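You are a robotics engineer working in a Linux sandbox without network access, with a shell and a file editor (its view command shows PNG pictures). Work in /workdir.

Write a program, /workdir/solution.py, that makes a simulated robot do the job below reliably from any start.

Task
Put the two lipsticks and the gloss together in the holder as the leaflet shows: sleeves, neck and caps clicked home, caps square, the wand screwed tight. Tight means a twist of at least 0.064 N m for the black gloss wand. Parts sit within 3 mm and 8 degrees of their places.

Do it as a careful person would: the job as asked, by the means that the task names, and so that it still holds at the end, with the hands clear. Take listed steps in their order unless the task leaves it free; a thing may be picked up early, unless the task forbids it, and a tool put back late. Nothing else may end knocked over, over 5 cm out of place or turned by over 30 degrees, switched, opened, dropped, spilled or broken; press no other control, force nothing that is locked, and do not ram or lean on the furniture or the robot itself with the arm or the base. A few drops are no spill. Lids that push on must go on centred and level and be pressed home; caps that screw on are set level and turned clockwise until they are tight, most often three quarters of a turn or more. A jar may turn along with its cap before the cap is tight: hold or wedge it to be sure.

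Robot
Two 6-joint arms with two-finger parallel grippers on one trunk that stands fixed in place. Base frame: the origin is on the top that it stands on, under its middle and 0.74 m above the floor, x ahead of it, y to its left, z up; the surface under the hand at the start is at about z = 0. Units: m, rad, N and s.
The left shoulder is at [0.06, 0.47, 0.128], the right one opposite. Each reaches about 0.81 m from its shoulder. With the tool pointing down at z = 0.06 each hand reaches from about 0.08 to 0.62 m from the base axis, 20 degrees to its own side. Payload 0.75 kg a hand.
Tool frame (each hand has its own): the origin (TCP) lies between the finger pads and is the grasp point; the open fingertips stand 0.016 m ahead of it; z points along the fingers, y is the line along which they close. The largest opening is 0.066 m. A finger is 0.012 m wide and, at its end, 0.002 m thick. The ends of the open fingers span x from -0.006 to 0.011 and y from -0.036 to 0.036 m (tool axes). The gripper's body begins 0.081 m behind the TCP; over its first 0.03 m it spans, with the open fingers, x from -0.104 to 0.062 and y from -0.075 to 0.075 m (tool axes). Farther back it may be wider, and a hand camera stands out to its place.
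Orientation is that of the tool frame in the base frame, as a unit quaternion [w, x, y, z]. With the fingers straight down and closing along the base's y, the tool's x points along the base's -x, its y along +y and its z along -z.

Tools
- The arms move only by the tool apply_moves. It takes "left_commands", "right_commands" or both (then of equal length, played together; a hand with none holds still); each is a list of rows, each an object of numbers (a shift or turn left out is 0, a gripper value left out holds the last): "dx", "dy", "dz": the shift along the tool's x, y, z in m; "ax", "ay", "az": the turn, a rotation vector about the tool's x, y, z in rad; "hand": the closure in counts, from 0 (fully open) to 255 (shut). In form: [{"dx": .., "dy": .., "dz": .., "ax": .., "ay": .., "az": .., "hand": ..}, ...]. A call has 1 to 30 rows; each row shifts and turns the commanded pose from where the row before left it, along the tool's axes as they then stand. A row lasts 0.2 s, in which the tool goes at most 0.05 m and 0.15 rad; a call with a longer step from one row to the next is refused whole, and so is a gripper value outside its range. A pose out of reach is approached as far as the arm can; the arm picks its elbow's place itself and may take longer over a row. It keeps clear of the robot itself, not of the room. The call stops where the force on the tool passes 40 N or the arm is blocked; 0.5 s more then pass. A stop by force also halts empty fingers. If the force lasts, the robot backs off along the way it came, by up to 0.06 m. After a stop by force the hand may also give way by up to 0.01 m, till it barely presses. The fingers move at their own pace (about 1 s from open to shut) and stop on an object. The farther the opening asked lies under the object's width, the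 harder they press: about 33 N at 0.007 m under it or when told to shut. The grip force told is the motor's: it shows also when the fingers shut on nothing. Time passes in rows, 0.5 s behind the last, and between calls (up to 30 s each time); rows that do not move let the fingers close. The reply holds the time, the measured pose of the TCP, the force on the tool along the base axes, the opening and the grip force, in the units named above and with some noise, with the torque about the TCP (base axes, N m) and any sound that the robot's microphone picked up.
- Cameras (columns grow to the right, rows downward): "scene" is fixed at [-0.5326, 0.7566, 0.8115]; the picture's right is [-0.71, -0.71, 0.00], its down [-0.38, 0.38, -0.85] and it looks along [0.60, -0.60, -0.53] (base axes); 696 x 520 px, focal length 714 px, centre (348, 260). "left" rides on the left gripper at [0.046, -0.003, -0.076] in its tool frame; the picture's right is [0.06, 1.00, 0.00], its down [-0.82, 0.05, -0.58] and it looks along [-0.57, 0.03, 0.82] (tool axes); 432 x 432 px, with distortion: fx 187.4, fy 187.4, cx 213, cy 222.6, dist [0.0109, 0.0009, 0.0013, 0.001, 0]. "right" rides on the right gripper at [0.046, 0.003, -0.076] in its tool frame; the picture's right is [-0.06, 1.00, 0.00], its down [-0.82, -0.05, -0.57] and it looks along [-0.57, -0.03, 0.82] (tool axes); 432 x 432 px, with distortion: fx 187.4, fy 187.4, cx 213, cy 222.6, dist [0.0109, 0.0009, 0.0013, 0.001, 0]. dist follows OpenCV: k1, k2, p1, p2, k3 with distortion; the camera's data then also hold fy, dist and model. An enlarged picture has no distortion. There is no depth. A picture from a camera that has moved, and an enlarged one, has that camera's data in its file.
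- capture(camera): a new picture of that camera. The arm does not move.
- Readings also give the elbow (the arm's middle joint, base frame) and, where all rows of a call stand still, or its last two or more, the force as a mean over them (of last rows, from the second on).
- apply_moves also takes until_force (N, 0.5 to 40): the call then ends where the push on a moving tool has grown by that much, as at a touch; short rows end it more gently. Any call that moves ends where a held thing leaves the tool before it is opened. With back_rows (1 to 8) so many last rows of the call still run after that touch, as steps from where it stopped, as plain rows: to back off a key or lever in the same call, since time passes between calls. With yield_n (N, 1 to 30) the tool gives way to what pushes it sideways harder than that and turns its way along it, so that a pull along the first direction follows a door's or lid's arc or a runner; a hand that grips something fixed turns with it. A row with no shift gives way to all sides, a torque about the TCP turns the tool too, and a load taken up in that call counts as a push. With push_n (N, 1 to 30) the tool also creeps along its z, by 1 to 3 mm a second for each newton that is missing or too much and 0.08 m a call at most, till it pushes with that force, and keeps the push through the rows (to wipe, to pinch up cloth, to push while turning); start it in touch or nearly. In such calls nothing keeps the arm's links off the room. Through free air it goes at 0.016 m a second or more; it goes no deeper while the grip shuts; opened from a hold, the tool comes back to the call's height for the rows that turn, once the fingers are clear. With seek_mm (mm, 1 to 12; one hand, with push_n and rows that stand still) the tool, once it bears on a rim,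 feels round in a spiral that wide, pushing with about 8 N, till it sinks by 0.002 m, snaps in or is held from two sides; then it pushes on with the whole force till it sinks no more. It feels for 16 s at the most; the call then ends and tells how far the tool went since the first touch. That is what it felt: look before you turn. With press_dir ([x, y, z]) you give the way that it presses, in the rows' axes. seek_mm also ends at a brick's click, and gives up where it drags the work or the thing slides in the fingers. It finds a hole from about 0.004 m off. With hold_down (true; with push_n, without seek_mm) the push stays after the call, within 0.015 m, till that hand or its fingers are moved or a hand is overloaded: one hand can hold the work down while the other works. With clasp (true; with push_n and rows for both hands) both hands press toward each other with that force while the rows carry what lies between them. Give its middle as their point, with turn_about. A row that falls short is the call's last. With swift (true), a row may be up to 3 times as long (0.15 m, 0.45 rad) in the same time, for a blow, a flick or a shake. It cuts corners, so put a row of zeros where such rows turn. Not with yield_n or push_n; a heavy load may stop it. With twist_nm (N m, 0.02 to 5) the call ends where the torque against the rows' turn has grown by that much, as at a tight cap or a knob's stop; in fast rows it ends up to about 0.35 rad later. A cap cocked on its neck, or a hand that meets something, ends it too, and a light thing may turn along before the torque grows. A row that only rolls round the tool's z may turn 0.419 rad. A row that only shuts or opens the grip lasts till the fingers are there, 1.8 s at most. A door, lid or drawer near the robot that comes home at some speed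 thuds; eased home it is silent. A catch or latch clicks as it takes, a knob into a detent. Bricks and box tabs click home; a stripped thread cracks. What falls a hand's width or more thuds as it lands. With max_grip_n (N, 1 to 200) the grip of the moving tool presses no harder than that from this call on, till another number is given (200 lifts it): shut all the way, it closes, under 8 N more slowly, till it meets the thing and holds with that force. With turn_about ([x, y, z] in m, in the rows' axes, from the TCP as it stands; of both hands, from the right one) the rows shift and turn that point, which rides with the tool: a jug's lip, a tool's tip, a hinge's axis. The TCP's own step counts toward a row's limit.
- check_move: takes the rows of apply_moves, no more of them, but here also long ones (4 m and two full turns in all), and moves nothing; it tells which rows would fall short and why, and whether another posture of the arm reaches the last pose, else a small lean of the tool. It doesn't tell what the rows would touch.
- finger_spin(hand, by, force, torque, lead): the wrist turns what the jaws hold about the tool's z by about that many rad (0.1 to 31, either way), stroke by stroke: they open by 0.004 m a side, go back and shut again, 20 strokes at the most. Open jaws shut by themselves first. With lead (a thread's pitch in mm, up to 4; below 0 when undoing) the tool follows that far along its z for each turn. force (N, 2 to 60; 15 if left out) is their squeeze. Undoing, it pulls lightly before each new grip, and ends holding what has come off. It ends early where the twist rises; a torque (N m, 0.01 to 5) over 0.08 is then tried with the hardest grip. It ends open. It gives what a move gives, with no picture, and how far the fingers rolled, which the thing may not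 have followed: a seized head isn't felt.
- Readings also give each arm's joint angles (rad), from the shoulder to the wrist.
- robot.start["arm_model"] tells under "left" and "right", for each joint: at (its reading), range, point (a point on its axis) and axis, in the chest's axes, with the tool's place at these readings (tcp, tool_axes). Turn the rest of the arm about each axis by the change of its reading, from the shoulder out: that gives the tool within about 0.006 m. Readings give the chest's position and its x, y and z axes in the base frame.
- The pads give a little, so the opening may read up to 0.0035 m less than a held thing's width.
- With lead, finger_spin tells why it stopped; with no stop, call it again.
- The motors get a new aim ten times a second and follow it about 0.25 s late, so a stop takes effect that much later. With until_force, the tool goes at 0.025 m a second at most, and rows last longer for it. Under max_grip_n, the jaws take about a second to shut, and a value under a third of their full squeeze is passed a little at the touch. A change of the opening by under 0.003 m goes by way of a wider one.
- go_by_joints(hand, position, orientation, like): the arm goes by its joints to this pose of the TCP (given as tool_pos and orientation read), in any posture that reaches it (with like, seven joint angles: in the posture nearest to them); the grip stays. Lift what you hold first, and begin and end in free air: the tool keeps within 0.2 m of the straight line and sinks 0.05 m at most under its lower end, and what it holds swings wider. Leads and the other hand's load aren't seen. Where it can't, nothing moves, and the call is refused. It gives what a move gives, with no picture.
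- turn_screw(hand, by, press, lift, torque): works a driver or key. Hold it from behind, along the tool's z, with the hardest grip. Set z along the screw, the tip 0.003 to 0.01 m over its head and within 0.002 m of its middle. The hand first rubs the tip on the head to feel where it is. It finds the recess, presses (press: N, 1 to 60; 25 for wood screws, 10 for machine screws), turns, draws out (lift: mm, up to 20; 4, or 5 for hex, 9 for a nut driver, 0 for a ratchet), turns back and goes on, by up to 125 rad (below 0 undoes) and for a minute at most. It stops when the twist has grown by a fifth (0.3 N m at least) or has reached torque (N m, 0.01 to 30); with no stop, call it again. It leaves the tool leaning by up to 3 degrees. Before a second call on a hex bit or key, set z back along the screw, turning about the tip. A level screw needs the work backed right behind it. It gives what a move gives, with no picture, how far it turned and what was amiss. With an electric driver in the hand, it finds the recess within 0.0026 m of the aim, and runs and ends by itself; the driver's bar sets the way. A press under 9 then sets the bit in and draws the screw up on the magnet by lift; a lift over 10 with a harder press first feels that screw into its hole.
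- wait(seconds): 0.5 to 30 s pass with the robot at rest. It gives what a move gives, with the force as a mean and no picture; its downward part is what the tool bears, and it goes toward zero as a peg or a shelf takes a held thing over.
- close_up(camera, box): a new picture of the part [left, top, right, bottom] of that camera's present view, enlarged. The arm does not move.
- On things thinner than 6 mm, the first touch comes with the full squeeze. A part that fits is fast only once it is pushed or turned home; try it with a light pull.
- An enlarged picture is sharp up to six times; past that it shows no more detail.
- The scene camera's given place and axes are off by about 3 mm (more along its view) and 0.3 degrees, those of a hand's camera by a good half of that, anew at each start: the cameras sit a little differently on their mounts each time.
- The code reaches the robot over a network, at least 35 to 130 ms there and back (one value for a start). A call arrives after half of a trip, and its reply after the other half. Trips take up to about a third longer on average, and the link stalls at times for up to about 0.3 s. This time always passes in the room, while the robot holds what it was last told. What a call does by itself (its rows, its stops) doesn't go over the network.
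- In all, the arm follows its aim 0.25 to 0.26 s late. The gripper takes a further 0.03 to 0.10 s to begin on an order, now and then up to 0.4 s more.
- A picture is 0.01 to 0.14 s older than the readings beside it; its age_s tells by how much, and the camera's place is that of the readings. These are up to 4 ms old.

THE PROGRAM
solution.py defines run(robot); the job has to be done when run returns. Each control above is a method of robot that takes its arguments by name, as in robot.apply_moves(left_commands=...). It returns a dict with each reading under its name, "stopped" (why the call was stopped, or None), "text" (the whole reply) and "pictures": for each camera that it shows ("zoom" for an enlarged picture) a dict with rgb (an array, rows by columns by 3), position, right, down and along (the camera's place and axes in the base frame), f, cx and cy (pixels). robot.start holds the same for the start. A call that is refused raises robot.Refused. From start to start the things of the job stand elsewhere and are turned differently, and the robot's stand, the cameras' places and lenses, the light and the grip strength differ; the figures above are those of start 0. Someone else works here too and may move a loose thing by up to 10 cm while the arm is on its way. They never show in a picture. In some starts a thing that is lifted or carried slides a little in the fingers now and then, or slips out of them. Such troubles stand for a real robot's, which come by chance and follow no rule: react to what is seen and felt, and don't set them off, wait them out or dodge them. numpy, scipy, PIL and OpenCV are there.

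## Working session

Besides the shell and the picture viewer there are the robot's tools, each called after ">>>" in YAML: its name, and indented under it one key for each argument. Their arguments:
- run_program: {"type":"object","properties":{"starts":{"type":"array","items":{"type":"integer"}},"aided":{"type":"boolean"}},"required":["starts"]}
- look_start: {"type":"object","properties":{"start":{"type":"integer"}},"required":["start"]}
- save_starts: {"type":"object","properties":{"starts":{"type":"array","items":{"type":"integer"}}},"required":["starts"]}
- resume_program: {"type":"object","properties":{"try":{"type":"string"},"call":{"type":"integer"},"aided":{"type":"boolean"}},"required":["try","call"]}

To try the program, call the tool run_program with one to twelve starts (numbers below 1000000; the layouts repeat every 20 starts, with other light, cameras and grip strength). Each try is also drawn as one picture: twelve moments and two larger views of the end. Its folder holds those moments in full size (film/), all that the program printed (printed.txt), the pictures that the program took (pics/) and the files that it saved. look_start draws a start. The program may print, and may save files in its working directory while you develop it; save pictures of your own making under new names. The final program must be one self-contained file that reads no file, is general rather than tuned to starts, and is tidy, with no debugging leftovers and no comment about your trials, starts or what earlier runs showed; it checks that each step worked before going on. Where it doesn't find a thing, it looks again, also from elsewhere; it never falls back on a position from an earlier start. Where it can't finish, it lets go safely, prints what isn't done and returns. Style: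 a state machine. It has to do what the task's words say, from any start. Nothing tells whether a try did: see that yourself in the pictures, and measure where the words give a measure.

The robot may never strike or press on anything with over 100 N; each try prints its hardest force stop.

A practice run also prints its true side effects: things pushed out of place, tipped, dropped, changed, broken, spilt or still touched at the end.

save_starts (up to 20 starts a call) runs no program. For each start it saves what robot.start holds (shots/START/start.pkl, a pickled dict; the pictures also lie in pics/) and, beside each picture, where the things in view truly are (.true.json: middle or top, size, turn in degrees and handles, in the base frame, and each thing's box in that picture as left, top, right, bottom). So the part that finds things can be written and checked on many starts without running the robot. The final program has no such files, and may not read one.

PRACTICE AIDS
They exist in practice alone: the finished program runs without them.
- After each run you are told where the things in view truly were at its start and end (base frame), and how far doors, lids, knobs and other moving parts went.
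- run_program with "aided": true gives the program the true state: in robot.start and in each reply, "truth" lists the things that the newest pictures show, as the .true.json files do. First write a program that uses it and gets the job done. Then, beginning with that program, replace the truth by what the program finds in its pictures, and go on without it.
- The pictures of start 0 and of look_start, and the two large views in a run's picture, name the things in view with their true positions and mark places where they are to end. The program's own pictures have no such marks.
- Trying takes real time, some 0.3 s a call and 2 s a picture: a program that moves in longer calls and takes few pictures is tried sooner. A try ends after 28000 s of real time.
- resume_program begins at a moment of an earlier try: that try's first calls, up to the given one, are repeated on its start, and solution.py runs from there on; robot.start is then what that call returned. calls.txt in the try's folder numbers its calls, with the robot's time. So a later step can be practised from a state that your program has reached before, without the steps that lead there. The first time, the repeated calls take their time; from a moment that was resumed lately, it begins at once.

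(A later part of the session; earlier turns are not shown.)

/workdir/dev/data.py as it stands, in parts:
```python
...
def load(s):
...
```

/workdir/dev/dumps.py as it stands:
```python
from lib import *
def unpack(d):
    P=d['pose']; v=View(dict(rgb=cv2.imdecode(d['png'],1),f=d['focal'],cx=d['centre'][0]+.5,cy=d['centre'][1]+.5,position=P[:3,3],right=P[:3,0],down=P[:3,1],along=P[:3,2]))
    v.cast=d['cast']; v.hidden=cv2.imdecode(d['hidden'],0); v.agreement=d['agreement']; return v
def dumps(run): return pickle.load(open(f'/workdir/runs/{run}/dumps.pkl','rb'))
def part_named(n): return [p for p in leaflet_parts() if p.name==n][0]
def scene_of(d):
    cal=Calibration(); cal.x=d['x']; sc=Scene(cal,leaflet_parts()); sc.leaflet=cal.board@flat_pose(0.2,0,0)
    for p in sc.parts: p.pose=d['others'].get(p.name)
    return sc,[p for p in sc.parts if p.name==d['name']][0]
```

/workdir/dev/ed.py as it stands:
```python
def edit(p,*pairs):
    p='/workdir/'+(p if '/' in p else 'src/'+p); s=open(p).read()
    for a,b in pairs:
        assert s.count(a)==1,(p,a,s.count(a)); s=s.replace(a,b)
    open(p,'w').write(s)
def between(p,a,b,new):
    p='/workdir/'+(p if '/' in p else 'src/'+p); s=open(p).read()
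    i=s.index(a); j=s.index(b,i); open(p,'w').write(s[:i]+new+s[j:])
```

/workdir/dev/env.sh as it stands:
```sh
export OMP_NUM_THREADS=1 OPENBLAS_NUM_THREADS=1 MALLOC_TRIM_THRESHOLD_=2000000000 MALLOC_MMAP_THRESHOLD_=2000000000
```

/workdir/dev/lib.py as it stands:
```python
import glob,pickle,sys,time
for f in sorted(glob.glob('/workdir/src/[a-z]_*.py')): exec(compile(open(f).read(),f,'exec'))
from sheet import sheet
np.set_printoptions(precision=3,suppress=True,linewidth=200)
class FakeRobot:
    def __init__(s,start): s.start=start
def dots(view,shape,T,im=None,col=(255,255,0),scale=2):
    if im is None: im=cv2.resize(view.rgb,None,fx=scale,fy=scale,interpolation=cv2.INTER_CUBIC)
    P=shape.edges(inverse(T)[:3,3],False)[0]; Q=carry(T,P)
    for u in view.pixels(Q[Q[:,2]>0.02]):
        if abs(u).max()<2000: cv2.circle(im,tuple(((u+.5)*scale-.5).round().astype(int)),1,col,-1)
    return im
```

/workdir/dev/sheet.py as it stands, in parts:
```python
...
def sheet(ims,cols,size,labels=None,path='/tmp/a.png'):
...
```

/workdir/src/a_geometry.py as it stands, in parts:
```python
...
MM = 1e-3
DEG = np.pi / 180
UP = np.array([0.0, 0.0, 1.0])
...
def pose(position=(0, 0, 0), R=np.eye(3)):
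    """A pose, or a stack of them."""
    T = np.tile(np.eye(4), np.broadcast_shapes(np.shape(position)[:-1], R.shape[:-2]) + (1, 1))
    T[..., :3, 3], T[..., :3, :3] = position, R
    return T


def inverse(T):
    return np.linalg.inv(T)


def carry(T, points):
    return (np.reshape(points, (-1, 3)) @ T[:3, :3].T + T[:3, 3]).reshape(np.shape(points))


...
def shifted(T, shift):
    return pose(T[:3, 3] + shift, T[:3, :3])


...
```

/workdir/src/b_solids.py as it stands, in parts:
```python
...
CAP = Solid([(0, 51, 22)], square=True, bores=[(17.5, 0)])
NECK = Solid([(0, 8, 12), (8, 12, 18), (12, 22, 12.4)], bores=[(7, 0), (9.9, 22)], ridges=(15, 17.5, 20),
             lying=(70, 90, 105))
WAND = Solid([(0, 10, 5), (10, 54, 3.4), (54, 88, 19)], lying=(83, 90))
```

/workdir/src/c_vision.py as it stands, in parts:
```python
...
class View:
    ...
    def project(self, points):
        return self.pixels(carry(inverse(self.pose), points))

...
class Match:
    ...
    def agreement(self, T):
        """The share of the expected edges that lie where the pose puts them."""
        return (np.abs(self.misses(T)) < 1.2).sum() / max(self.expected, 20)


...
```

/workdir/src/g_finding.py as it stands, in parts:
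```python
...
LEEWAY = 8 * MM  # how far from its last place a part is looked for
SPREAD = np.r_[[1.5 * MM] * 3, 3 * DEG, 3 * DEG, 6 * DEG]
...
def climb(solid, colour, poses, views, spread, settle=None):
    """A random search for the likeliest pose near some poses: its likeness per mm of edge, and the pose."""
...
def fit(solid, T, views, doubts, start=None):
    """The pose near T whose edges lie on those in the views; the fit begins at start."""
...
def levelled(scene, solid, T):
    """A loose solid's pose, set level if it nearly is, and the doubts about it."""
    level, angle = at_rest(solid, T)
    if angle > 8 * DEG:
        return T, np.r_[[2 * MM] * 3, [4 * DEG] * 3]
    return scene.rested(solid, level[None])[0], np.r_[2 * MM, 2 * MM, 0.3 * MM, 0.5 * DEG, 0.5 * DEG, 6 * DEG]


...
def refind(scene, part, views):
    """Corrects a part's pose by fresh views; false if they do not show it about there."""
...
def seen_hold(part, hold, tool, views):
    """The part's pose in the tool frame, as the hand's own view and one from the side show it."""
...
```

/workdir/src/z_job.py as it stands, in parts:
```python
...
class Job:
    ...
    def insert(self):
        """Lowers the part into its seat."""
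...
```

```bash
cd /workdir/dev; cat > t26.py <<'E'
# approach fit: error in the tool frame against the hold that was truly got
from dumps import *
import os
def cases(runs):
    for run in runs:
        D=dumps(run); S=pickle.load(open(f'/workdir/runs/{run}/snaps.pkl','rb'))
        for i,d in enumerate(D[:-1]):
            h=D[i+1]
            if d['state']=='approach' and d['socket'] is None and h['kind']=='hold' and h['truth'] and h['truth']['fresh']:
                s=[s for s in S if s['call']==d['call'] and s['state']=='grasp']
                if not s: continue
                s=s[0]; part=part_named(d['name']); c=part.solid.length/2*UP
                R=s['move'][2][:3,:3]; got=s['parts'][d['name']][0]
                err=carry(h['hold'],c)-carry(inverse(h['tool']),h['truth']['centre'])
                target=carry(got,c)-R@(err*(1,0,1))
                yield run,d,R,target,c
def variant(scene,part,views,zd,free):
    shifts = np.linspace(-0.75, 0.75, 7) * LEEWAY
    poses = np.array([shifted(part.pose, (x, y, 0)) for x in shifts for y in shifts])
    if free:
        score, T = climb(part.solid, part.colour, poses, views, SPREAD*(1,1,1,.3,.3,1))
    else: score, T = climb(part.solid, part.colour, poses, views, SPREAD, scene.rested)
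    level, doubts = levelled(scene, part.solid, pose(T[:3, 3], between(part.pose, T, 0.5)[:3, :3]))
    if free==2:
        level=shifted(level,(part.middle-carry(level,part.solid.middle))*(1,1,0)); doubts[:2]=zd*MM*1.5
    doubts[2]=max(doubts[2],zd*MM)
    return fit(part.solid, level, views, doubts, T)
if __name__=='__main__':
  V=[(0.3,0),(1.5,0),(1.5,1),(1.0,2),(2,2)]
  E=[];A=[]
  for run,d,R,target,c in cases(sorted(r for r in os.listdir('../runs') if r[:3] in sys.argv[1:])):
    sc,part=scene_of(d); part.pose=d['pose']; views=[unpack(v) for v in d['views']]
    e=[(R.T@(carry(part.pose,c)-target))[[0,2]]/MM]+[(R.T@(carry(variant(sc,part,views,*v),c)-target))[[0,2]]/MM for v in V]
    E.append(e); ag=max(views[0].agreement[:2]); A.append(ag)
    if np.abs(e[1:]).max()>1.8: print(run,d['call'],d['name'],'tilt %.0f'%(np.arccos(-R[2,2])/DEG),'ag %.2f'%ag,*np.round(e,1))
  E=np.array(E);A=np.array(A)
  for m in (A>0.1,A<=0.1): print(m.sum(),np.sqrt((E[m]**2).mean(0)).round(2).tolist())
E
. ./env.sh; time python3 t26.py 037 038
```

```text
037_start251 78 wiper neck tilt 0 ag 0.40 [ 2.3 -0. ] [2.1 0.1] [ 2.2 -0.1] [ 2.2 -0.2] [ 2.2 -0.1] [ 2.2 -0.3]
037_start253 50 gloss tube tilt 0 ag 0.65 [ 0.1 -2.5] [ 0.  -2.4] [-0.2 -1.1] [-0.2 -1.3] [-0.1 -1.8] [-0.3 -1. ]
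037_start262 52 gloss tube tilt 0 ag 0.15 [ 1.7 -2.7] [ 0.3 -2.7] [ 0.1 -1.5] [ 0.1 -1.5] [ 0.3 -2.1] [ 0.1 -1.3]
037_start262 80 wiper neck tilt 0 ag 0.35 [-0.5  0.2] [-0.5  0.3] [-0.3 -0.5] [ 1.4 -6.8] [ 1.6 -7.3] [ 1.4 -6.5]
037_start268 50 gloss tube tilt 10 ag 0.45 [-1.  -4.2] [ 0.  -4.2] [-0.1 -3.2] [-0.1 -3.1] [-0.1 -3.5] [-0.1 -3. ]
037_start269 50 gloss tube tilt 0 ag 0.50 [ 0.5 -2.3] [ 0.4 -2.2] [ 0.1 -1.1] [ 0.1 -1.2] [ 0.3 -1.9] [-0.2 -0.3]
037_start269 77 wiper neck tilt 10 ag 0.35 [-1.2 -2.1] [-1. -2.] [-0.9 -2.5] [-0.8 -2.7] [-0.9 -2.5] [-0.8 -2.8]
037_start270 81 wiper neck tilt 0 ag 0.00 [-0.5 -5.4] [ 0.4 -5.2] [ 0.5 -5.7] [ 0.5 -5.7] [ 0.4 -5.5] [ 0.5 -5.7]
038_start300 53 garnet case tilt 0 ag 0.30 [-0.3 -2.3] [-0.4 -2.1] [-0.5 -1.8] [-0.5 -1.8] [-0.5 -1.9] [-0.5 -1.7]
038_start300 105 gloss tube tilt 0 ag 0.30 [0.2 1.5] [0.8 1.6] [0.7 2.2] [0.7 2.1] [0.7 1.9] [0.7 2.3]
038_start300 164 silver sleeve tilt 0 ag 0.00 [-1.2 -2.2] [ 0.9 -2.3] [ 1.  -2.8] [ 1.  -2.1] [ 0.9 -2.2] [ 0.9 -1.8]
038_start300 210 garnet bullet tilt 46 ag 0.00 [1.9 1.3] [-0.  3.] [0.  2.7] [-0.3  4.1] [0.3 1.8] [0.2 2. ]
038_start301 176 gold sleeve tilt 0 ag 0.00 [2.2 1. ] [1.5 1.1] [1.3 1.6] [2.3 0.8] [2.3 0.8] [2.4 0.6]
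038_start301 205 silver sleeve tilt 55 ag 0.00 [0.9 0.3] [-0.7  2.9] [-0.7  2.5] [ 0.4 -2.1] [ 0.3 -0.3] [ 0.4 -2.6]
038_start301 307 garnet cap tilt 0 ag 0.05 [-0.   1.4] [0.1 1.6] [0.  1.9] [0.1 1.8] [0.1 1.8] [0.1 1.8]
038_start306 78 petal case tilt 0 ag 0.45 [ 0.2 -2.5] [ 0.1 -2.4] [ 0.1 -2.4] [ 0.2 -2.4] [ 0.1 -2.4] [ 0.2 -2.5]
038_start306 225 petal bullet tilt 0 ag 0.92 [ 0.3 -3.2] [ 0.3 -3.2] [ 0.4 -3.5] [-0.8 -3. ] [ 0.1 -3.3] [-0.1 -3.2]
038_start306 390 wiper neck tilt 60 ag 0.00 [ 5.  -1.1] [ 6.7 -3.7] [ 6.7 -3.6] [ 2.9 -1. ] [ 3.  -1.3] [ 3.1 -2.2]
038_start306 528 wiper neck tilt 60 ag 0.42 [ 2.1 -2.6] [ 4.2 -5.7] [ 4.2 -4.1] [ 4.3 -4.2] [ 4.1 -3.3] [ 4.3 -3.9]
038_start307 92 petal case tilt 45 ag 0.00 [-2.2  1.8] [-0.7  3.3] [0.1 2.2] [0.2 1.8] [-0.8  3.1] [0.4 1.3]
038_start307 238 garnet bullet tilt 10 ag 0.25 [1.  2.7] [0.7 2.8] [0.8 2.7] [0.7 3. ] [0.7 2.8] [0.7 2.9]
038_start307 316 garnet cap tilt 55 ag 0.00 [ 1.9 -0.7] [ 2. -1.] [ 2. -1.] [ 2. -1.] [ 2. -1.] [ 2. -1.]
038_start307 373 garnet cap tilt 45 ag 0.10 [-1.7  0.6] [-1.1  1.3] [-1.5  1.9] [-1.3  1.6] [-1.1  1.3] [-1.3  1.6]
038_start307 451 garnet cap tilt 60 ag 0.00 [3.2 2.3] [1.1 5.8] [0.7 1.3] [0.1 2.1] [0.1 2.1] [0.1 2. ]
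038_start307 531 wiper neck tilt 10 ag 0.30 [-0.1 -2.8] [-0.3 -2.6] [-0.2 -3.1] [-0.2 -3.1] [-0.2 -3. ] [-0.2 -3.2]
038_start312 111 garnet case tilt 60 ag 0.53 [-0.  -2.3] [-0.2 -2.3] [-0.1 -2.5] [-0.1 -2.5] [-0.1 -2.5] [-0.1 -2.5]
038_start312 230 silver sleeve tilt 46 ag 0.00 [0.1 2.1] [ 2.8 -0.9] [ 2.6 -2.2] [ 2.9 -0. ] [2.9 0.5] [2.9 0.5]
038_start312 299 petal bullet tilt 0 ag 0.00 [0.9 1.4] [0.4 1.5] [0.3 1.8] [0.2 2. ] [0.4 1.6] [0.2 2.3]
038_start312 361 petal cap tilt 0 ag 0.25 [ 0.3 -2.8] [ 0.2 -2.8] [ 0.1 -2.8] [ 0.2 -2.8] [ 0.1 -2.8] [ 0.2 -2.8]
038_start316 359 wiper neck tilt 3 ag 0.00 [-0.2 -3.7] [-0.9 -2. ] [-1.  -1.9] [-0.9 -2. ] [-0.9 -2.1] [-1.  -1.8]
038_start316 378 wiper neck tilt 35 ag 0.00 [-0.9  2.2] [-3.3  0.6] [-3.3  0.5] [-3.   0.4] [-3.1  0.6] [-3.   0.4]
48 [[0.96, 1.59], [0.93, 1.73], [0.94, 1.56], [0.95, 1.82], [0.92, 1.86], [0.94, 1.79]]
34 [[1.57, 1.61], [1.6, 1.99], [1.59, 1.78], [1.24, 1.65], [1.25, 1.52], [1.27, 1.59]]
real	0m23.215s
user	0m15.291s
sys	0m5.281s
```

```bash
cd /workdir/dev; cat > t27.py <<'E'
from dumps import *
ims=[];L=[]
for run,calls in (('038_start306',(386,390,402,520,528,538)),('038_start316',(359,368,369,370,378))):
  for d in dumps(run):
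    if d['name']=='wiper neck' and d['call'] in calls:
        sc,part=scene_of(d); views=[unpack(v) for v in d['views']]
        if d['kind']=='refind':
            part.pose=d['pose']; refind(sc,part,views); T=part.pose
        else: T=d['tool']@seen_hold(part,d['hold'],d['tool'],views)
        for v in views:
            im=dots(v,part.solid,inverse(v.pose)@T); c=(v.project(carry(T,part.solid.middle))*2).astype(int); h=int(0.026*v.focal*2/np.linalg.norm(T[:3,3]-v.pose[:3,3]))
            im=cv2.copyMakeBorder(im,400,400,400,400,0); c+=400
            ims.append(im[c[1]-h:c[1]+h,c[0]-h:c[0]+h]); L.append(f"{run[-3:]} {d['call']} {d['state']}")
sheet(ims,4,330,L)
E
. ./env.sh; python3 t27.py
```

```text
(no output)
```

View /tmp/a.png

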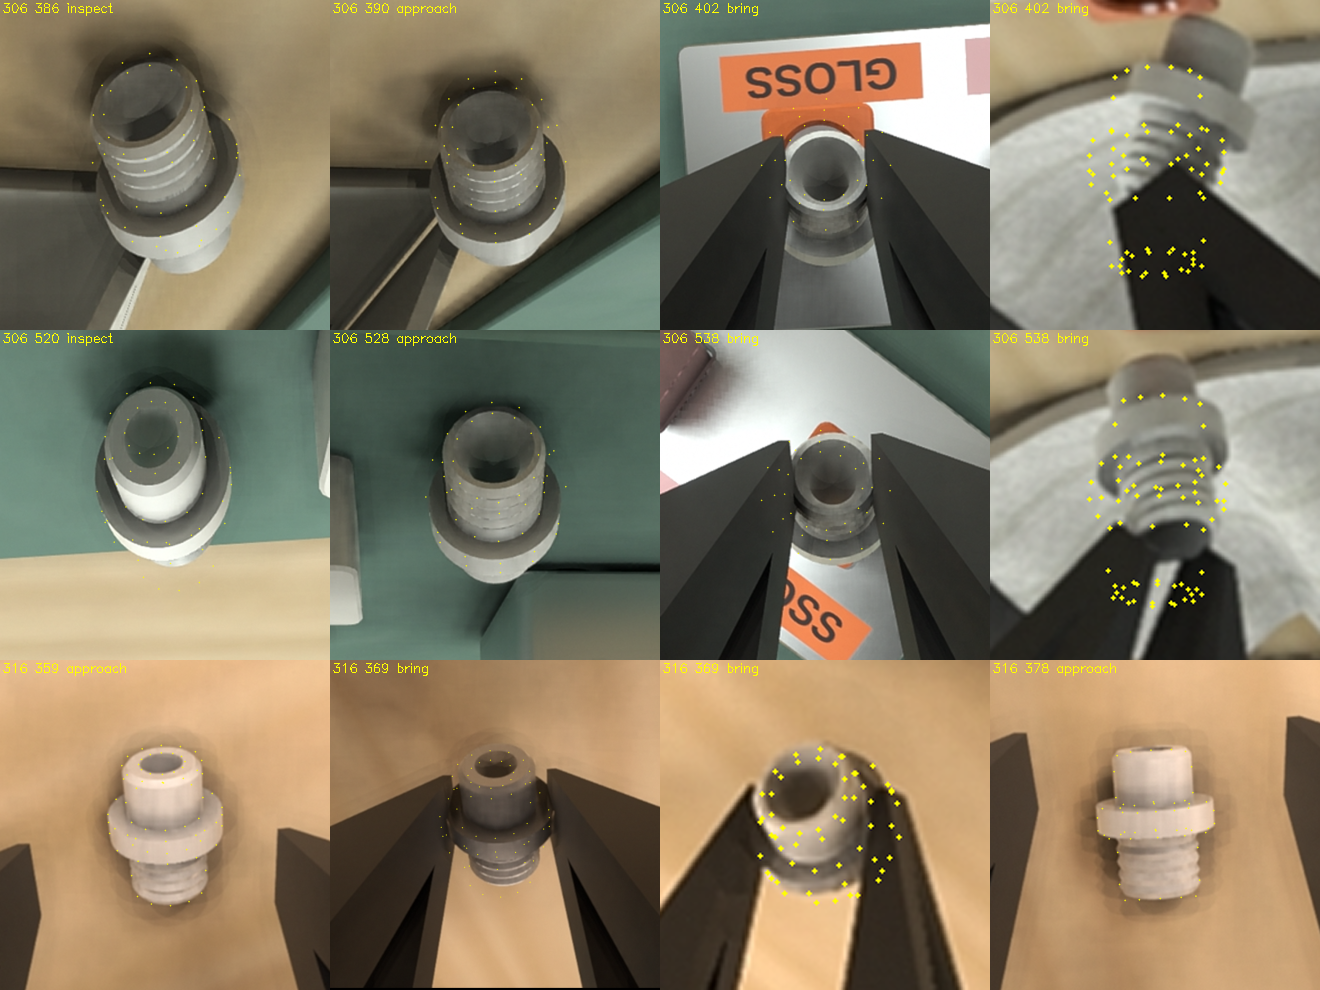

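```bash
cd /workdir; cat dev/ed.py; cat > /tmp/e1.py <<'E'
import sys; sys.path.insert(0,'/workdir/dev')
from ed import *
edit('src/b_solids.py',("""ridges=(15, 17.5, 20),
             lying=(70, 90, 105))""","ridges=(15, 17.5, 20), lying=[105])"),("lying=(83, 90))","lying=[83])"))
E
grep -n "lying\|rests" src/*.py
```

```text
def edit(p,*pairs):
    p='/workdir/'+(p if '/' in p else 'src/'+p); s=open(p).read()
    for a,b in pairs:
        assert s.count(a)==1,(p,a,s.count(a)); s=s.replace(a,b)
    open(p,'w').write(s)
def between(p,a,b,new):
    p='/workdir/'+(p if '/' in p else 'src/'+p); s=open(p).read()
    i=s.index(a); j=s.index(b,i); open(p,'w').write(s[:i]+new+s[j:])
src/b_solids.py:7:    ridges are the heights of a thread's turns, and lying are the tilts at which it rests on its side.
src/b_solids.py:10:    def __init__(self, sections, square=False, bores=(), slant=0.0, ridges=(), lying=(90,)):
src/b_solids.py:12:        self.square, self.slant, self.rests = square, slant, np.array([0, 180, *lying]) * DEG
src/b_solids.py:135:             lying=(70, 90, 105))
src/b_solids.py:136:WAND = Solid([(0, 10, 5), (10, 54, 3.4), (54, 88, 19)], lying=(83, 90))
src/f_scene.py:121:        """Whether the part can have that pose without lying in another thing."""
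src/g_finding.py:78:    tilt = solid.rests[np.abs(solid.rests - np.arccos(np.clip(up[2], -1, 1))).argmin()]
src/g_finding.py:227:        """Poses in which the part covers a spot and much of its colour, standing, leaning or lying."""
```

```bash
cd /workdir && ls && wc -l src/* && cat mk.sh && cat src/z_job.py
```

```text
__pycache__
data
dev
mk.sh
pics
runs
shots
solution.py
src
start0
truth_all.txt
  170 src/a_geometry.py
   93 src/b_shapes.py
  136 src/b_solids.py
  239 src/c_vision.py
   98 src/d_calibration.py
  174 src/e_arm.py
  171 src/f_scene.py
  271 src/g_finding.py
  290 src/h_planning.py
  413 src/z_job.py
 2055 total
#!/bin/bash
# mk.sh [dev files]: builds solution.py
cd /workdir
cat src/[a-z]_*.py "$@" > solution.py
python3 -m py_compile solution.py && wc -l solution.py


# ---------------------------------------------------------------------------- the job

SURVEY = (  # the camera's x and y from the board's middle, and its heading, for the left hand
    (-0.14, 0.17, 0), (0.0, 0.17, 0), (-0.05, 0.18, -90), (-0.05, 0.37, -90), (-0.30, 0.19, 0))
WIDER_SURVEY = ((-0.12, 0.35, 0), (0.05, 0.35, 0), (-0.05, 0.25, 90), (-0.17, 0.22, -130))
SURVEY_HEIGHT = 0.3
SURVEY_BOXES = ((0, 0, 228, 228), (204, 0, 432, 228))
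LOOKOUT = np.array([0.13, 0.44, 0.19])  # where the left hand waits and watches, from the board's middle
PATIENCE = 14  # how often a state may come up for one part
PLAY = 2.5 * MM  # how far above its seat a part may seem to be
SNUG = 4.5 * MM  # within this of its seat, what holds a part up is its catch
BEARING = 5.5 * MM  # a hand that stays so far behind its aim bears on something
STEP, OVERRUN = 4.5 * MM, 3 * MM  # a step of a careful move, and how far beyond its end it aims
STROKE, THREAD_STROKES = 1.2, 12  # a stroke of the wrist in rad, and how many run the wand down its thread
THREAD_TRAVEL = 4 * MM
GUIDING_SQUEEZE, SCREWING_SQUEEZE = 3, 15  # N
TIGHT = 0.066  # N m


class Job:
    """The state machine. Each state is a method that returns the next one."""

    def __init__(self, robot):
        self.robot = robot
        self.calibration = Calibration()
        self.sounds = []  # the snaps and pops heard since work on this part began
        self.arms = [Arm(robot, name, self.calibration, self.sounds) for name in ("right", "left")]
        self.scene = Scene(self.calibration, leaflet_parts())
        self.todo = list(self.scene.parts)
        self.arm = self.arms[0]  # the arm at work
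        self.move = Move()  # where its hand closes or opens next
        self.hold = None  # the part's pose in the tool frame while it is held
        self.origin = None  # where the held part was taken from
        self.misses = 0  # how often it has not gone in since
        self.strokes = 0  # how many the wand has had
        self.visits = Counter()

    @property
    def part(self):
        return self.todo[0]

    @property
    def clicked(self):
        return self.sounds[-1:] == ["snap"]

    def run(self):
        state = self.orient
        while state:
            self.visits[state] += 1
            if self.visits[state] > PATIENCE:
                state = self.finish
            try:
                state = state()
            except (Stopped, self.robot.Refused) as trouble:
                print(f"Interrupted: {trouble}")
                state = None if state == self.finish else self.recover
        print(f"Not done: {', '.join(part.name for part in self.todo)}." if self.todo else "The set is together.")

    # ------------------------------------------------------------------------ states

    def orient(self):
        """Finds the board in the first pictures."""
        views = [arm.lens for arm in self.arms]
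        for arm in self.arms:
            arm.lens.hide_fingers(arm.mount, arm.opening, 3 * MM)
        self.calibration.place_board(find_board([*views, View(self.robot.start["pictures"]["scene"])]))
        for arm in self.arms:
            arm.place_view(arm.lens)
        self.scene.leaflet = self.calibration.board @ flat_pose(BOARD_SLAB[1][0] + 15 * MM, 0, 0)
        self.use(self.arms[1])
        return self.survey

    def survey(self):
        """Photographs the table from above and finds all parts that are not yet home."""
        wide = self.part.pose is None and self.visits[self.survey] % 2 == 0
        whole, enlarged = [], []
        for arm in sorted(self.arms, key=lambda arm: arm is not self.arm):
            self.use(arm, FULL_OPENING)
            for x, y, heading in SURVEY + WIDER_SURVEY * wide:
                R = tool_axes(arm.side * heading * DEG, 10 * DEG)
                eye = carry(self.calibration.board, (x, arm.side * y, SURVEY_HEIGHT))
                self.travel(pose(eye - R @ arm.mount[:3, 3], R))
                whole.append(arm.photograph(self.bodies()))
                enlarged += [arm.photograph(self.bodies(), box) for box in SURVEY_BOXES]
        board = self.calibration.board
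        for view in whole + enlarged:
            view.pose = board @ inverse(view.board) @ view.pose
        self.scene.find_leaflet(whole + enlarged)
        for part in self.todo:
            part.put(None)
        wand, stand = self.todo[-1], board @ WAND_STAND
        score, T = in_socket(wand, stand, facing(enlarged, stand[:3, 3] + wand.solid.length * UP))
        if score > LEAST_LIKENESS[wand.colour]:
            wand.put(T, stand)
        lost = [part for part in self.todo if part.pose is None]
        low, high = ((-0.12, -0.52), (0.68, 0.52)) if wide else board[:2, 3] + ((-0.32, -0.42), (0.24, 0.42))
        search = Search(self.scene, enlarged, low, high, [part.colour for part in lost])
        search.map_clutter()
        search.locate(lost)
        return self.choose

    def choose(self):
        """Plans the next grasp, once it is known where the next part is and which way round."""
        if not self.todo:
            return self.finish
        if self.part.pose is None:
            return self.survey
        if self.part.rival is not None and self.visits[self.inspect] < 4:
            return self.inspect
        if self.part.solid is WAND and self.scene.in_seat(self.part, self.part.pose):
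            return self.screw
        self.move = Planner(self.scene, self.arms, self.part).pick()
        return self.approach if self.move.arm else self.survey

    def inspect(self):
        """Looks at one end of the part from near."""
        part = self.part
        end = (part.pose, part.rival)[self.visits[self.inspect] % 2][:3, 2] * (1, 1, 0)
        side = unit(end + 0.2 * unit((0, np.sign(part.middle[1]), 0) - part.middle * (1, 0, 0)))
        move = viewpoint(self.scene, self.arms, part, unit(side + 0.7 * UP))
        if move.arm:
            self.use(move.arm)
            self.travel(move.tool)
            before, view = part.pose, self.look(part.hull)
            if not refind(self.scene, part, [view]):
                return self.survey
            view.pose = shifted(view.pose, carry(before, part.solid.middle) - part.middle)
            place_part(self.scene, part, before, [view, *part.views])
        return self.choose

    def approach(self):
        """Brings the open hand over the part and aims it by a fresh look."""
        part, move = self.part, self.move
        self.use(move.arm, move.opening)
        self.travel(move.hover)
        before, view = part.pose, self.look(part.hull)
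        if not refind(self.scene, part, [view]):
            return self.survey
        if part.socket is None and reversed_in(self.scene, part, view):
            return self.choose
        move.tool = spun_like(part.solid, part.pose, before) @ inverse(before) @ move.tool
        return self.grasp

    def grasp(self):
        """Closes on the part, checks the width between the pads and lifts."""
        arm, part = self.arm, self.part
        if not self.reach_down():
            return self.withdraw
        hold = squared(part.solid, inverse(arm.tool) @ part.pose)
        arm.set_opening(0)
        if not self.grips(hold):
            return self.withdraw
        socket, rise = part.socket, (self.scene.floor(part.hull) - part.hull[:, 2]).max() + HOVER
        self.hold, self.origin, self.misses = hold, part.pose, 0
        part.put(None)
        if socket is None:
            arm.move(backed_off(arm.tool, rise))
        elif distance(socket, self.scene.seat(part)) < PLAY:
            return self.insert
        else:
            self.draw_out(rise)
        return self.bring

    def bring(self):
        """Takes the part over its seat or over a free spot, and looks at how it lies in the hand."""
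        arm, part = self.arm, self.part
        reluctance = 3 * DETOUR * (self.misses > 1 and part.solid is not WAND)
        move, seating = Planner(self.scene, self.arms, part).place(arm, self.hold, reluctance)
        if not move.arm:
            move = Move(0, arm, self.origin @ inverse(self.hold), self.move.opening, HOVER)
        self.move, planned = move, self.hold
        self.travel(move.hover)
        points = np.vstack([carry(arm.tool @ planned, part.solid.hull), carry(move.tool @ planned, part.depth * UP)])
        views = [self.look(points), self.watch(points)]
        self.hold = seen_hold(part, planned, arm.tool, views)
        if not self.grips(self.hold):
            return self.recover
        if distance(self.hold, planned) > 6 * MM or angle_between(self.hold[:3, 2], planned[:3, 2]) > 6 * DEG:
            return self.bring
        move.tool = move.tool @ planned @ inverse(self.hold)
        return self.insert if seating else self.set_down

    def set_down(self):
        """Stands or lays the part on the free spot, to take it anew from there."""
        self.line_up(0)
        self.lower(-OVERRUN)
        self.part.put(self.scene.rested(self.part.solid, (self.move.tool @ self.hold)[None])[0])
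        self.release()
        return self.choose

    def insert(self):
        """Lowers the part into its seat."""
        part = self.part
        seat = spun_like(part.solid, self.scene.seat(part), self.arm.tool @ self.hold)
        self.move.tool, self.move.rise = seat @ inverse(self.hold), part.depth + HOVER * 2 / 3
        self.line_up(part.depth)
        if part.solid is WAND:
            return self.feed if self.lower(part.depth / 2) else self.lift_off
        self.lower(-OVERRUN)
        if self.height > SNUG and not self.clicked:
            self.arm.feel_for_hole(-UP)
        if self.height > SNUG and not self.clicked:
            return self.lift_off
        return self.press if part.solid in CLICKING else self.check

    def feed(self):
        """Lets the wand the rest of the way down, in a grip so light that the neck guides it."""
        self.arm.set_opening(0, GUIDING_SQUEEZE)
        self.lower(MM)
        return self.check

    def press(self):
        """Presses the part home, harder and harder till it clicks."""
        for _ in range(6):
            if not self.clicked:
                self.arm.press((self.arm.tool @ self.hold)[:3, 3], 4)
        return self.check

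    def lift_off(self):
        """Lifts a part that has not gone in, to aim it anew."""
        self.misses += 1
        self.arm.rest()
        self.arm.move(self.move.hover)
        return self.bring

    def check(self):
        """Lets go of the part and looks whether it stands in its seat."""
        part = self.part
        seat = spun_like(part.solid, self.scene.seat(part), self.arm.tool @ self.hold)
        part.put(seat, seat)
        self.release()
        seen = self.sees_seated()
        if self.clicked:
            part.put(seat, seat)
        elif not seen:
            return self.survey
        elif part.solid in CLICKING or part.pose[2, 3] > seat[2, 3] + PLAY:
            return self.choose
        return self.screw if part.solid is WAND else self.advance

    def screw(self):
        """Runs the wand down its thread, and goes on till it resists with the twist that counts as tight."""
        self.move = screwing_grasp(self.scene, self.arms, self.part)
        self.use(self.move.arm, self.move.opening)
        self.travel(self.move.hover)
        self.look(self.part.hull)
        if not self.reach_down():
            return self.withdraw
        for _ in range(max(THREAD_STROKES - self.strokes, 2)):
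            self.stroke()
        resists = not self.stroke(twist_nm=TIGHT)
        self.stroke()
        self.arm.move(self.move.hover)
        if self.sounds[-1:] == ["pop"]:
            print("The wiper neck has come loose.")
            return self.finish
        if not self.sees_seated():
            return self.survey
        sunk = (self.part.socket - self.part.pose)[2, 3] > THREAD_TRAVEL / 2
        return self.advance if resists and sunk else self.screw

    def advance(self):
        """Goes on to the next part."""
        self.todo.pop(0)
        for record in (self.visits, self.sounds, *(arm.failures for arm in self.arms)):
            record.clear()
        return self.choose

    def withdraw(self):
        """Backs off from a grasp that went wrong."""
        self.arm.failures.append(self.arm.joints(self.move.tool))
        self.arm.rest()
        self.arm.set_opening(self.move.opening)
        self.arm.move(self.move.hover)
        return self.survey if self.visits[self.withdraw] % 3 == 0 else self.choose

    def recover(self):
        """Gets clear after a stop, with the part if it is still in the hand."""
        arm = self.arm
        arm.read(self.robot.wait(seconds=1))
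        arm.anchor()
        if self.hold is not None and self.scene.in_seat(self.part, arm.tool @ self.hold):
            return self.check
        if self.move.arm is arm:
            arm.failures.append(arm.joints(self.move.tool))
        if self.hold is not None and self.grips(self.hold):
            self.draw_out(self.part.depth + HOVER)
            return self.bring
        self.hold = None
        arm.set_opening(max(arm.opening, self.move.opening))
        arm.move(backed_off(arm.tool, 2 * HOVER))
        return self.choose

    def finish(self):
        """Puts back what the hand holds and takes the hands away."""
        if self.hold is not None:
            self.move = Move(0, self.arm, self.origin @ inverse(self.hold), self.move.opening, 4 * HOVER)
            self.travel(self.move.hover)
            self.line_up(0)
            self.lower(-OVERRUN)
            self.release()
        self.park()

    # ------------------------------------------------------------------------ steps that the states share

    def bodies(self):
        held = [] if self.hold is None else [carry(self.arm.tool @ self.hold, self.part.solid.hull)]
        return held + [part.hull for part in self.scene.others()]

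    def look(self, points):
        """An enlarged view of some points from the hand at work, once a whole view has placed that hand."""
        self.arm.photograph(self.bodies())
        return self.arm.zoom_at(points, self.bodies(), 60)

    def watch(self, points):
        """An enlarged view of some points from the hand that waits, less what stands before them."""
        watcher, hand = self.arms[self.arm is self.arms[0]], hand_bodies(self.arm)
        view = watcher.zoom_at(points, self.bodies() + hand)
        eye = view.pose[:2, 3]
        reach = np.linalg.norm(points[:, :2] - eye, axis=1).min() - 10 * MM
        nearer = [part.hull for part in self.scene.others(self.part) if np.linalg.norm(part.middle[:2] - eye) < reach]
        view.hide(hand + nearer, 2)
        return view

    def sees_seated(self):
        """Measures the part's pose in its seat with both hands' cameras; false if it is not there."""
        return refind(self.scene, self.part, [self.look(self.part.hull), self.watch(self.part.hull)])

    def travel(self, goal):
        load = () if self.hold is None else carry(self.hold, self.part.solid.hull)
        self.arm.follow(route(self.scene, self.arm, goal, load))

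    def park(self):
        """Takes the hand at work aside, to where its camera sees the holder."""
        place = carry(self.calibration.board, LOOKOUT * (1, self.arm.side, 1))
        x, y, _ = self.calibration.holder[:3, 3] - place
        self.travel(pose(place, tool_axes(np.arctan2(y, x), 10 * DEG)))
        self.arm.photograph(self.bodies())

    def use(self, arm, opening=None):
        """Makes an arm the one at work, after the other has made way."""
        if arm is not self.arm:
            self.park()
            self.arm = arm
        if opening is not None and abs(opening - arm.opening) > MM:
            arm.set_opening(opening)

    def reach_down(self):
        """Goes from above to the planned pose with the fingers open; false if something is in the way."""
        arm, goal = self.arm, self.move.tool
        arm.settle(self.move.hover, 1.2 * MM, tries=2)
        arm.move(goal, step=8 * MM)
        if arm.miss(goal, PAD) < BEARING:
            arm.settle(goal, MM, PAD)
        return arm.miss(goal, PAD) < 3 * MM

    def grips(self, hold):
        return -3.5 * MM < self.arm.opening - held_width(self.part.solid, hold) < MM

    @property
    def height(self):
        """How far the held part is above its planned place."""
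        return (self.arm.tool @ self.hold - self.move.tool @ self.hold)[2, 3]

    def line_up(self, depth):
        """Brings the held part exactly over its planned place, a little higher than it has to go down."""
        goal = shifted(self.move.tool, min(depth + 4 * MM, self.height + 7 * MM) * UP)
        self.arm.move(goal, step=8 * MM)
        self.arm.settle(goal, 0.8 * MM, self.hold[:3, 3])

    def lower(self, height):
        """Lowers the held part in small steps to a height over its planned place; false if it clicks or bears before."""
        for level in np.arange(height, self.height - STEP / 2, STEP)[::-1]:
            self.arm.follow([self.arm.joints(shifted(self.move.tool, level * UP))], learn=False)
            if self.height - level > BEARING or self.clicked:
                return False
        return True

    def draw_out(self, rise):
        """Lifts the held part in small steps, feeling for the way out where it catches."""
        arm, start = self.arm, self.arm.tool
        for level in np.arange(STEP, rise + STEP, STEP):
            if level > (arm.tool - start)[2, 3]:
                arm.follow([arm.joints(shifted(start, level * UP))], learn=False)
            if level > (arm.tool - start)[2, 3] + BEARING:
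                arm.feel_for_hole(UP)

    def release(self):
        arm = self.arm
        arm.rest()
        arm.set_opening(self.move.opening)
        rise = carry(arm.tool @ self.hold, self.part.solid.hull)[:, 2].max() + HOVER - carry(arm.tool, FINGER_TIP)[2]
        self.hold = None
        arm.move(backed_off(arm.tool, rise))

    def stroke(self, **limit):
        """Turns the wand by one stroke of the wrist, which is well centred first; false if the limit ends it."""
        arm, goal = self.arm, self.move.tool
        if np.linalg.norm((arm.tool - goal)[:3, 3] / (1.2, 1.2, 3)) > MM or arm.miss(goal, PAD) > 3 * MM:
            arm.settle(goal, 0.7 * MM, PAD)
        arm.rest()
        arm.set_opening(0, SCREWING_SQUEEZE)
        whole = arm.roll(STROKE, 6 if limit else 4, **limit)
        arm.set_opening(self.move.opening)
        arm.roll(arm.linkage.sense * (arm.joints(goal) - arm.q)[5], 4)
        self.strokes += 1
        return whole


def run(robot):
    Job(robot).run()
```

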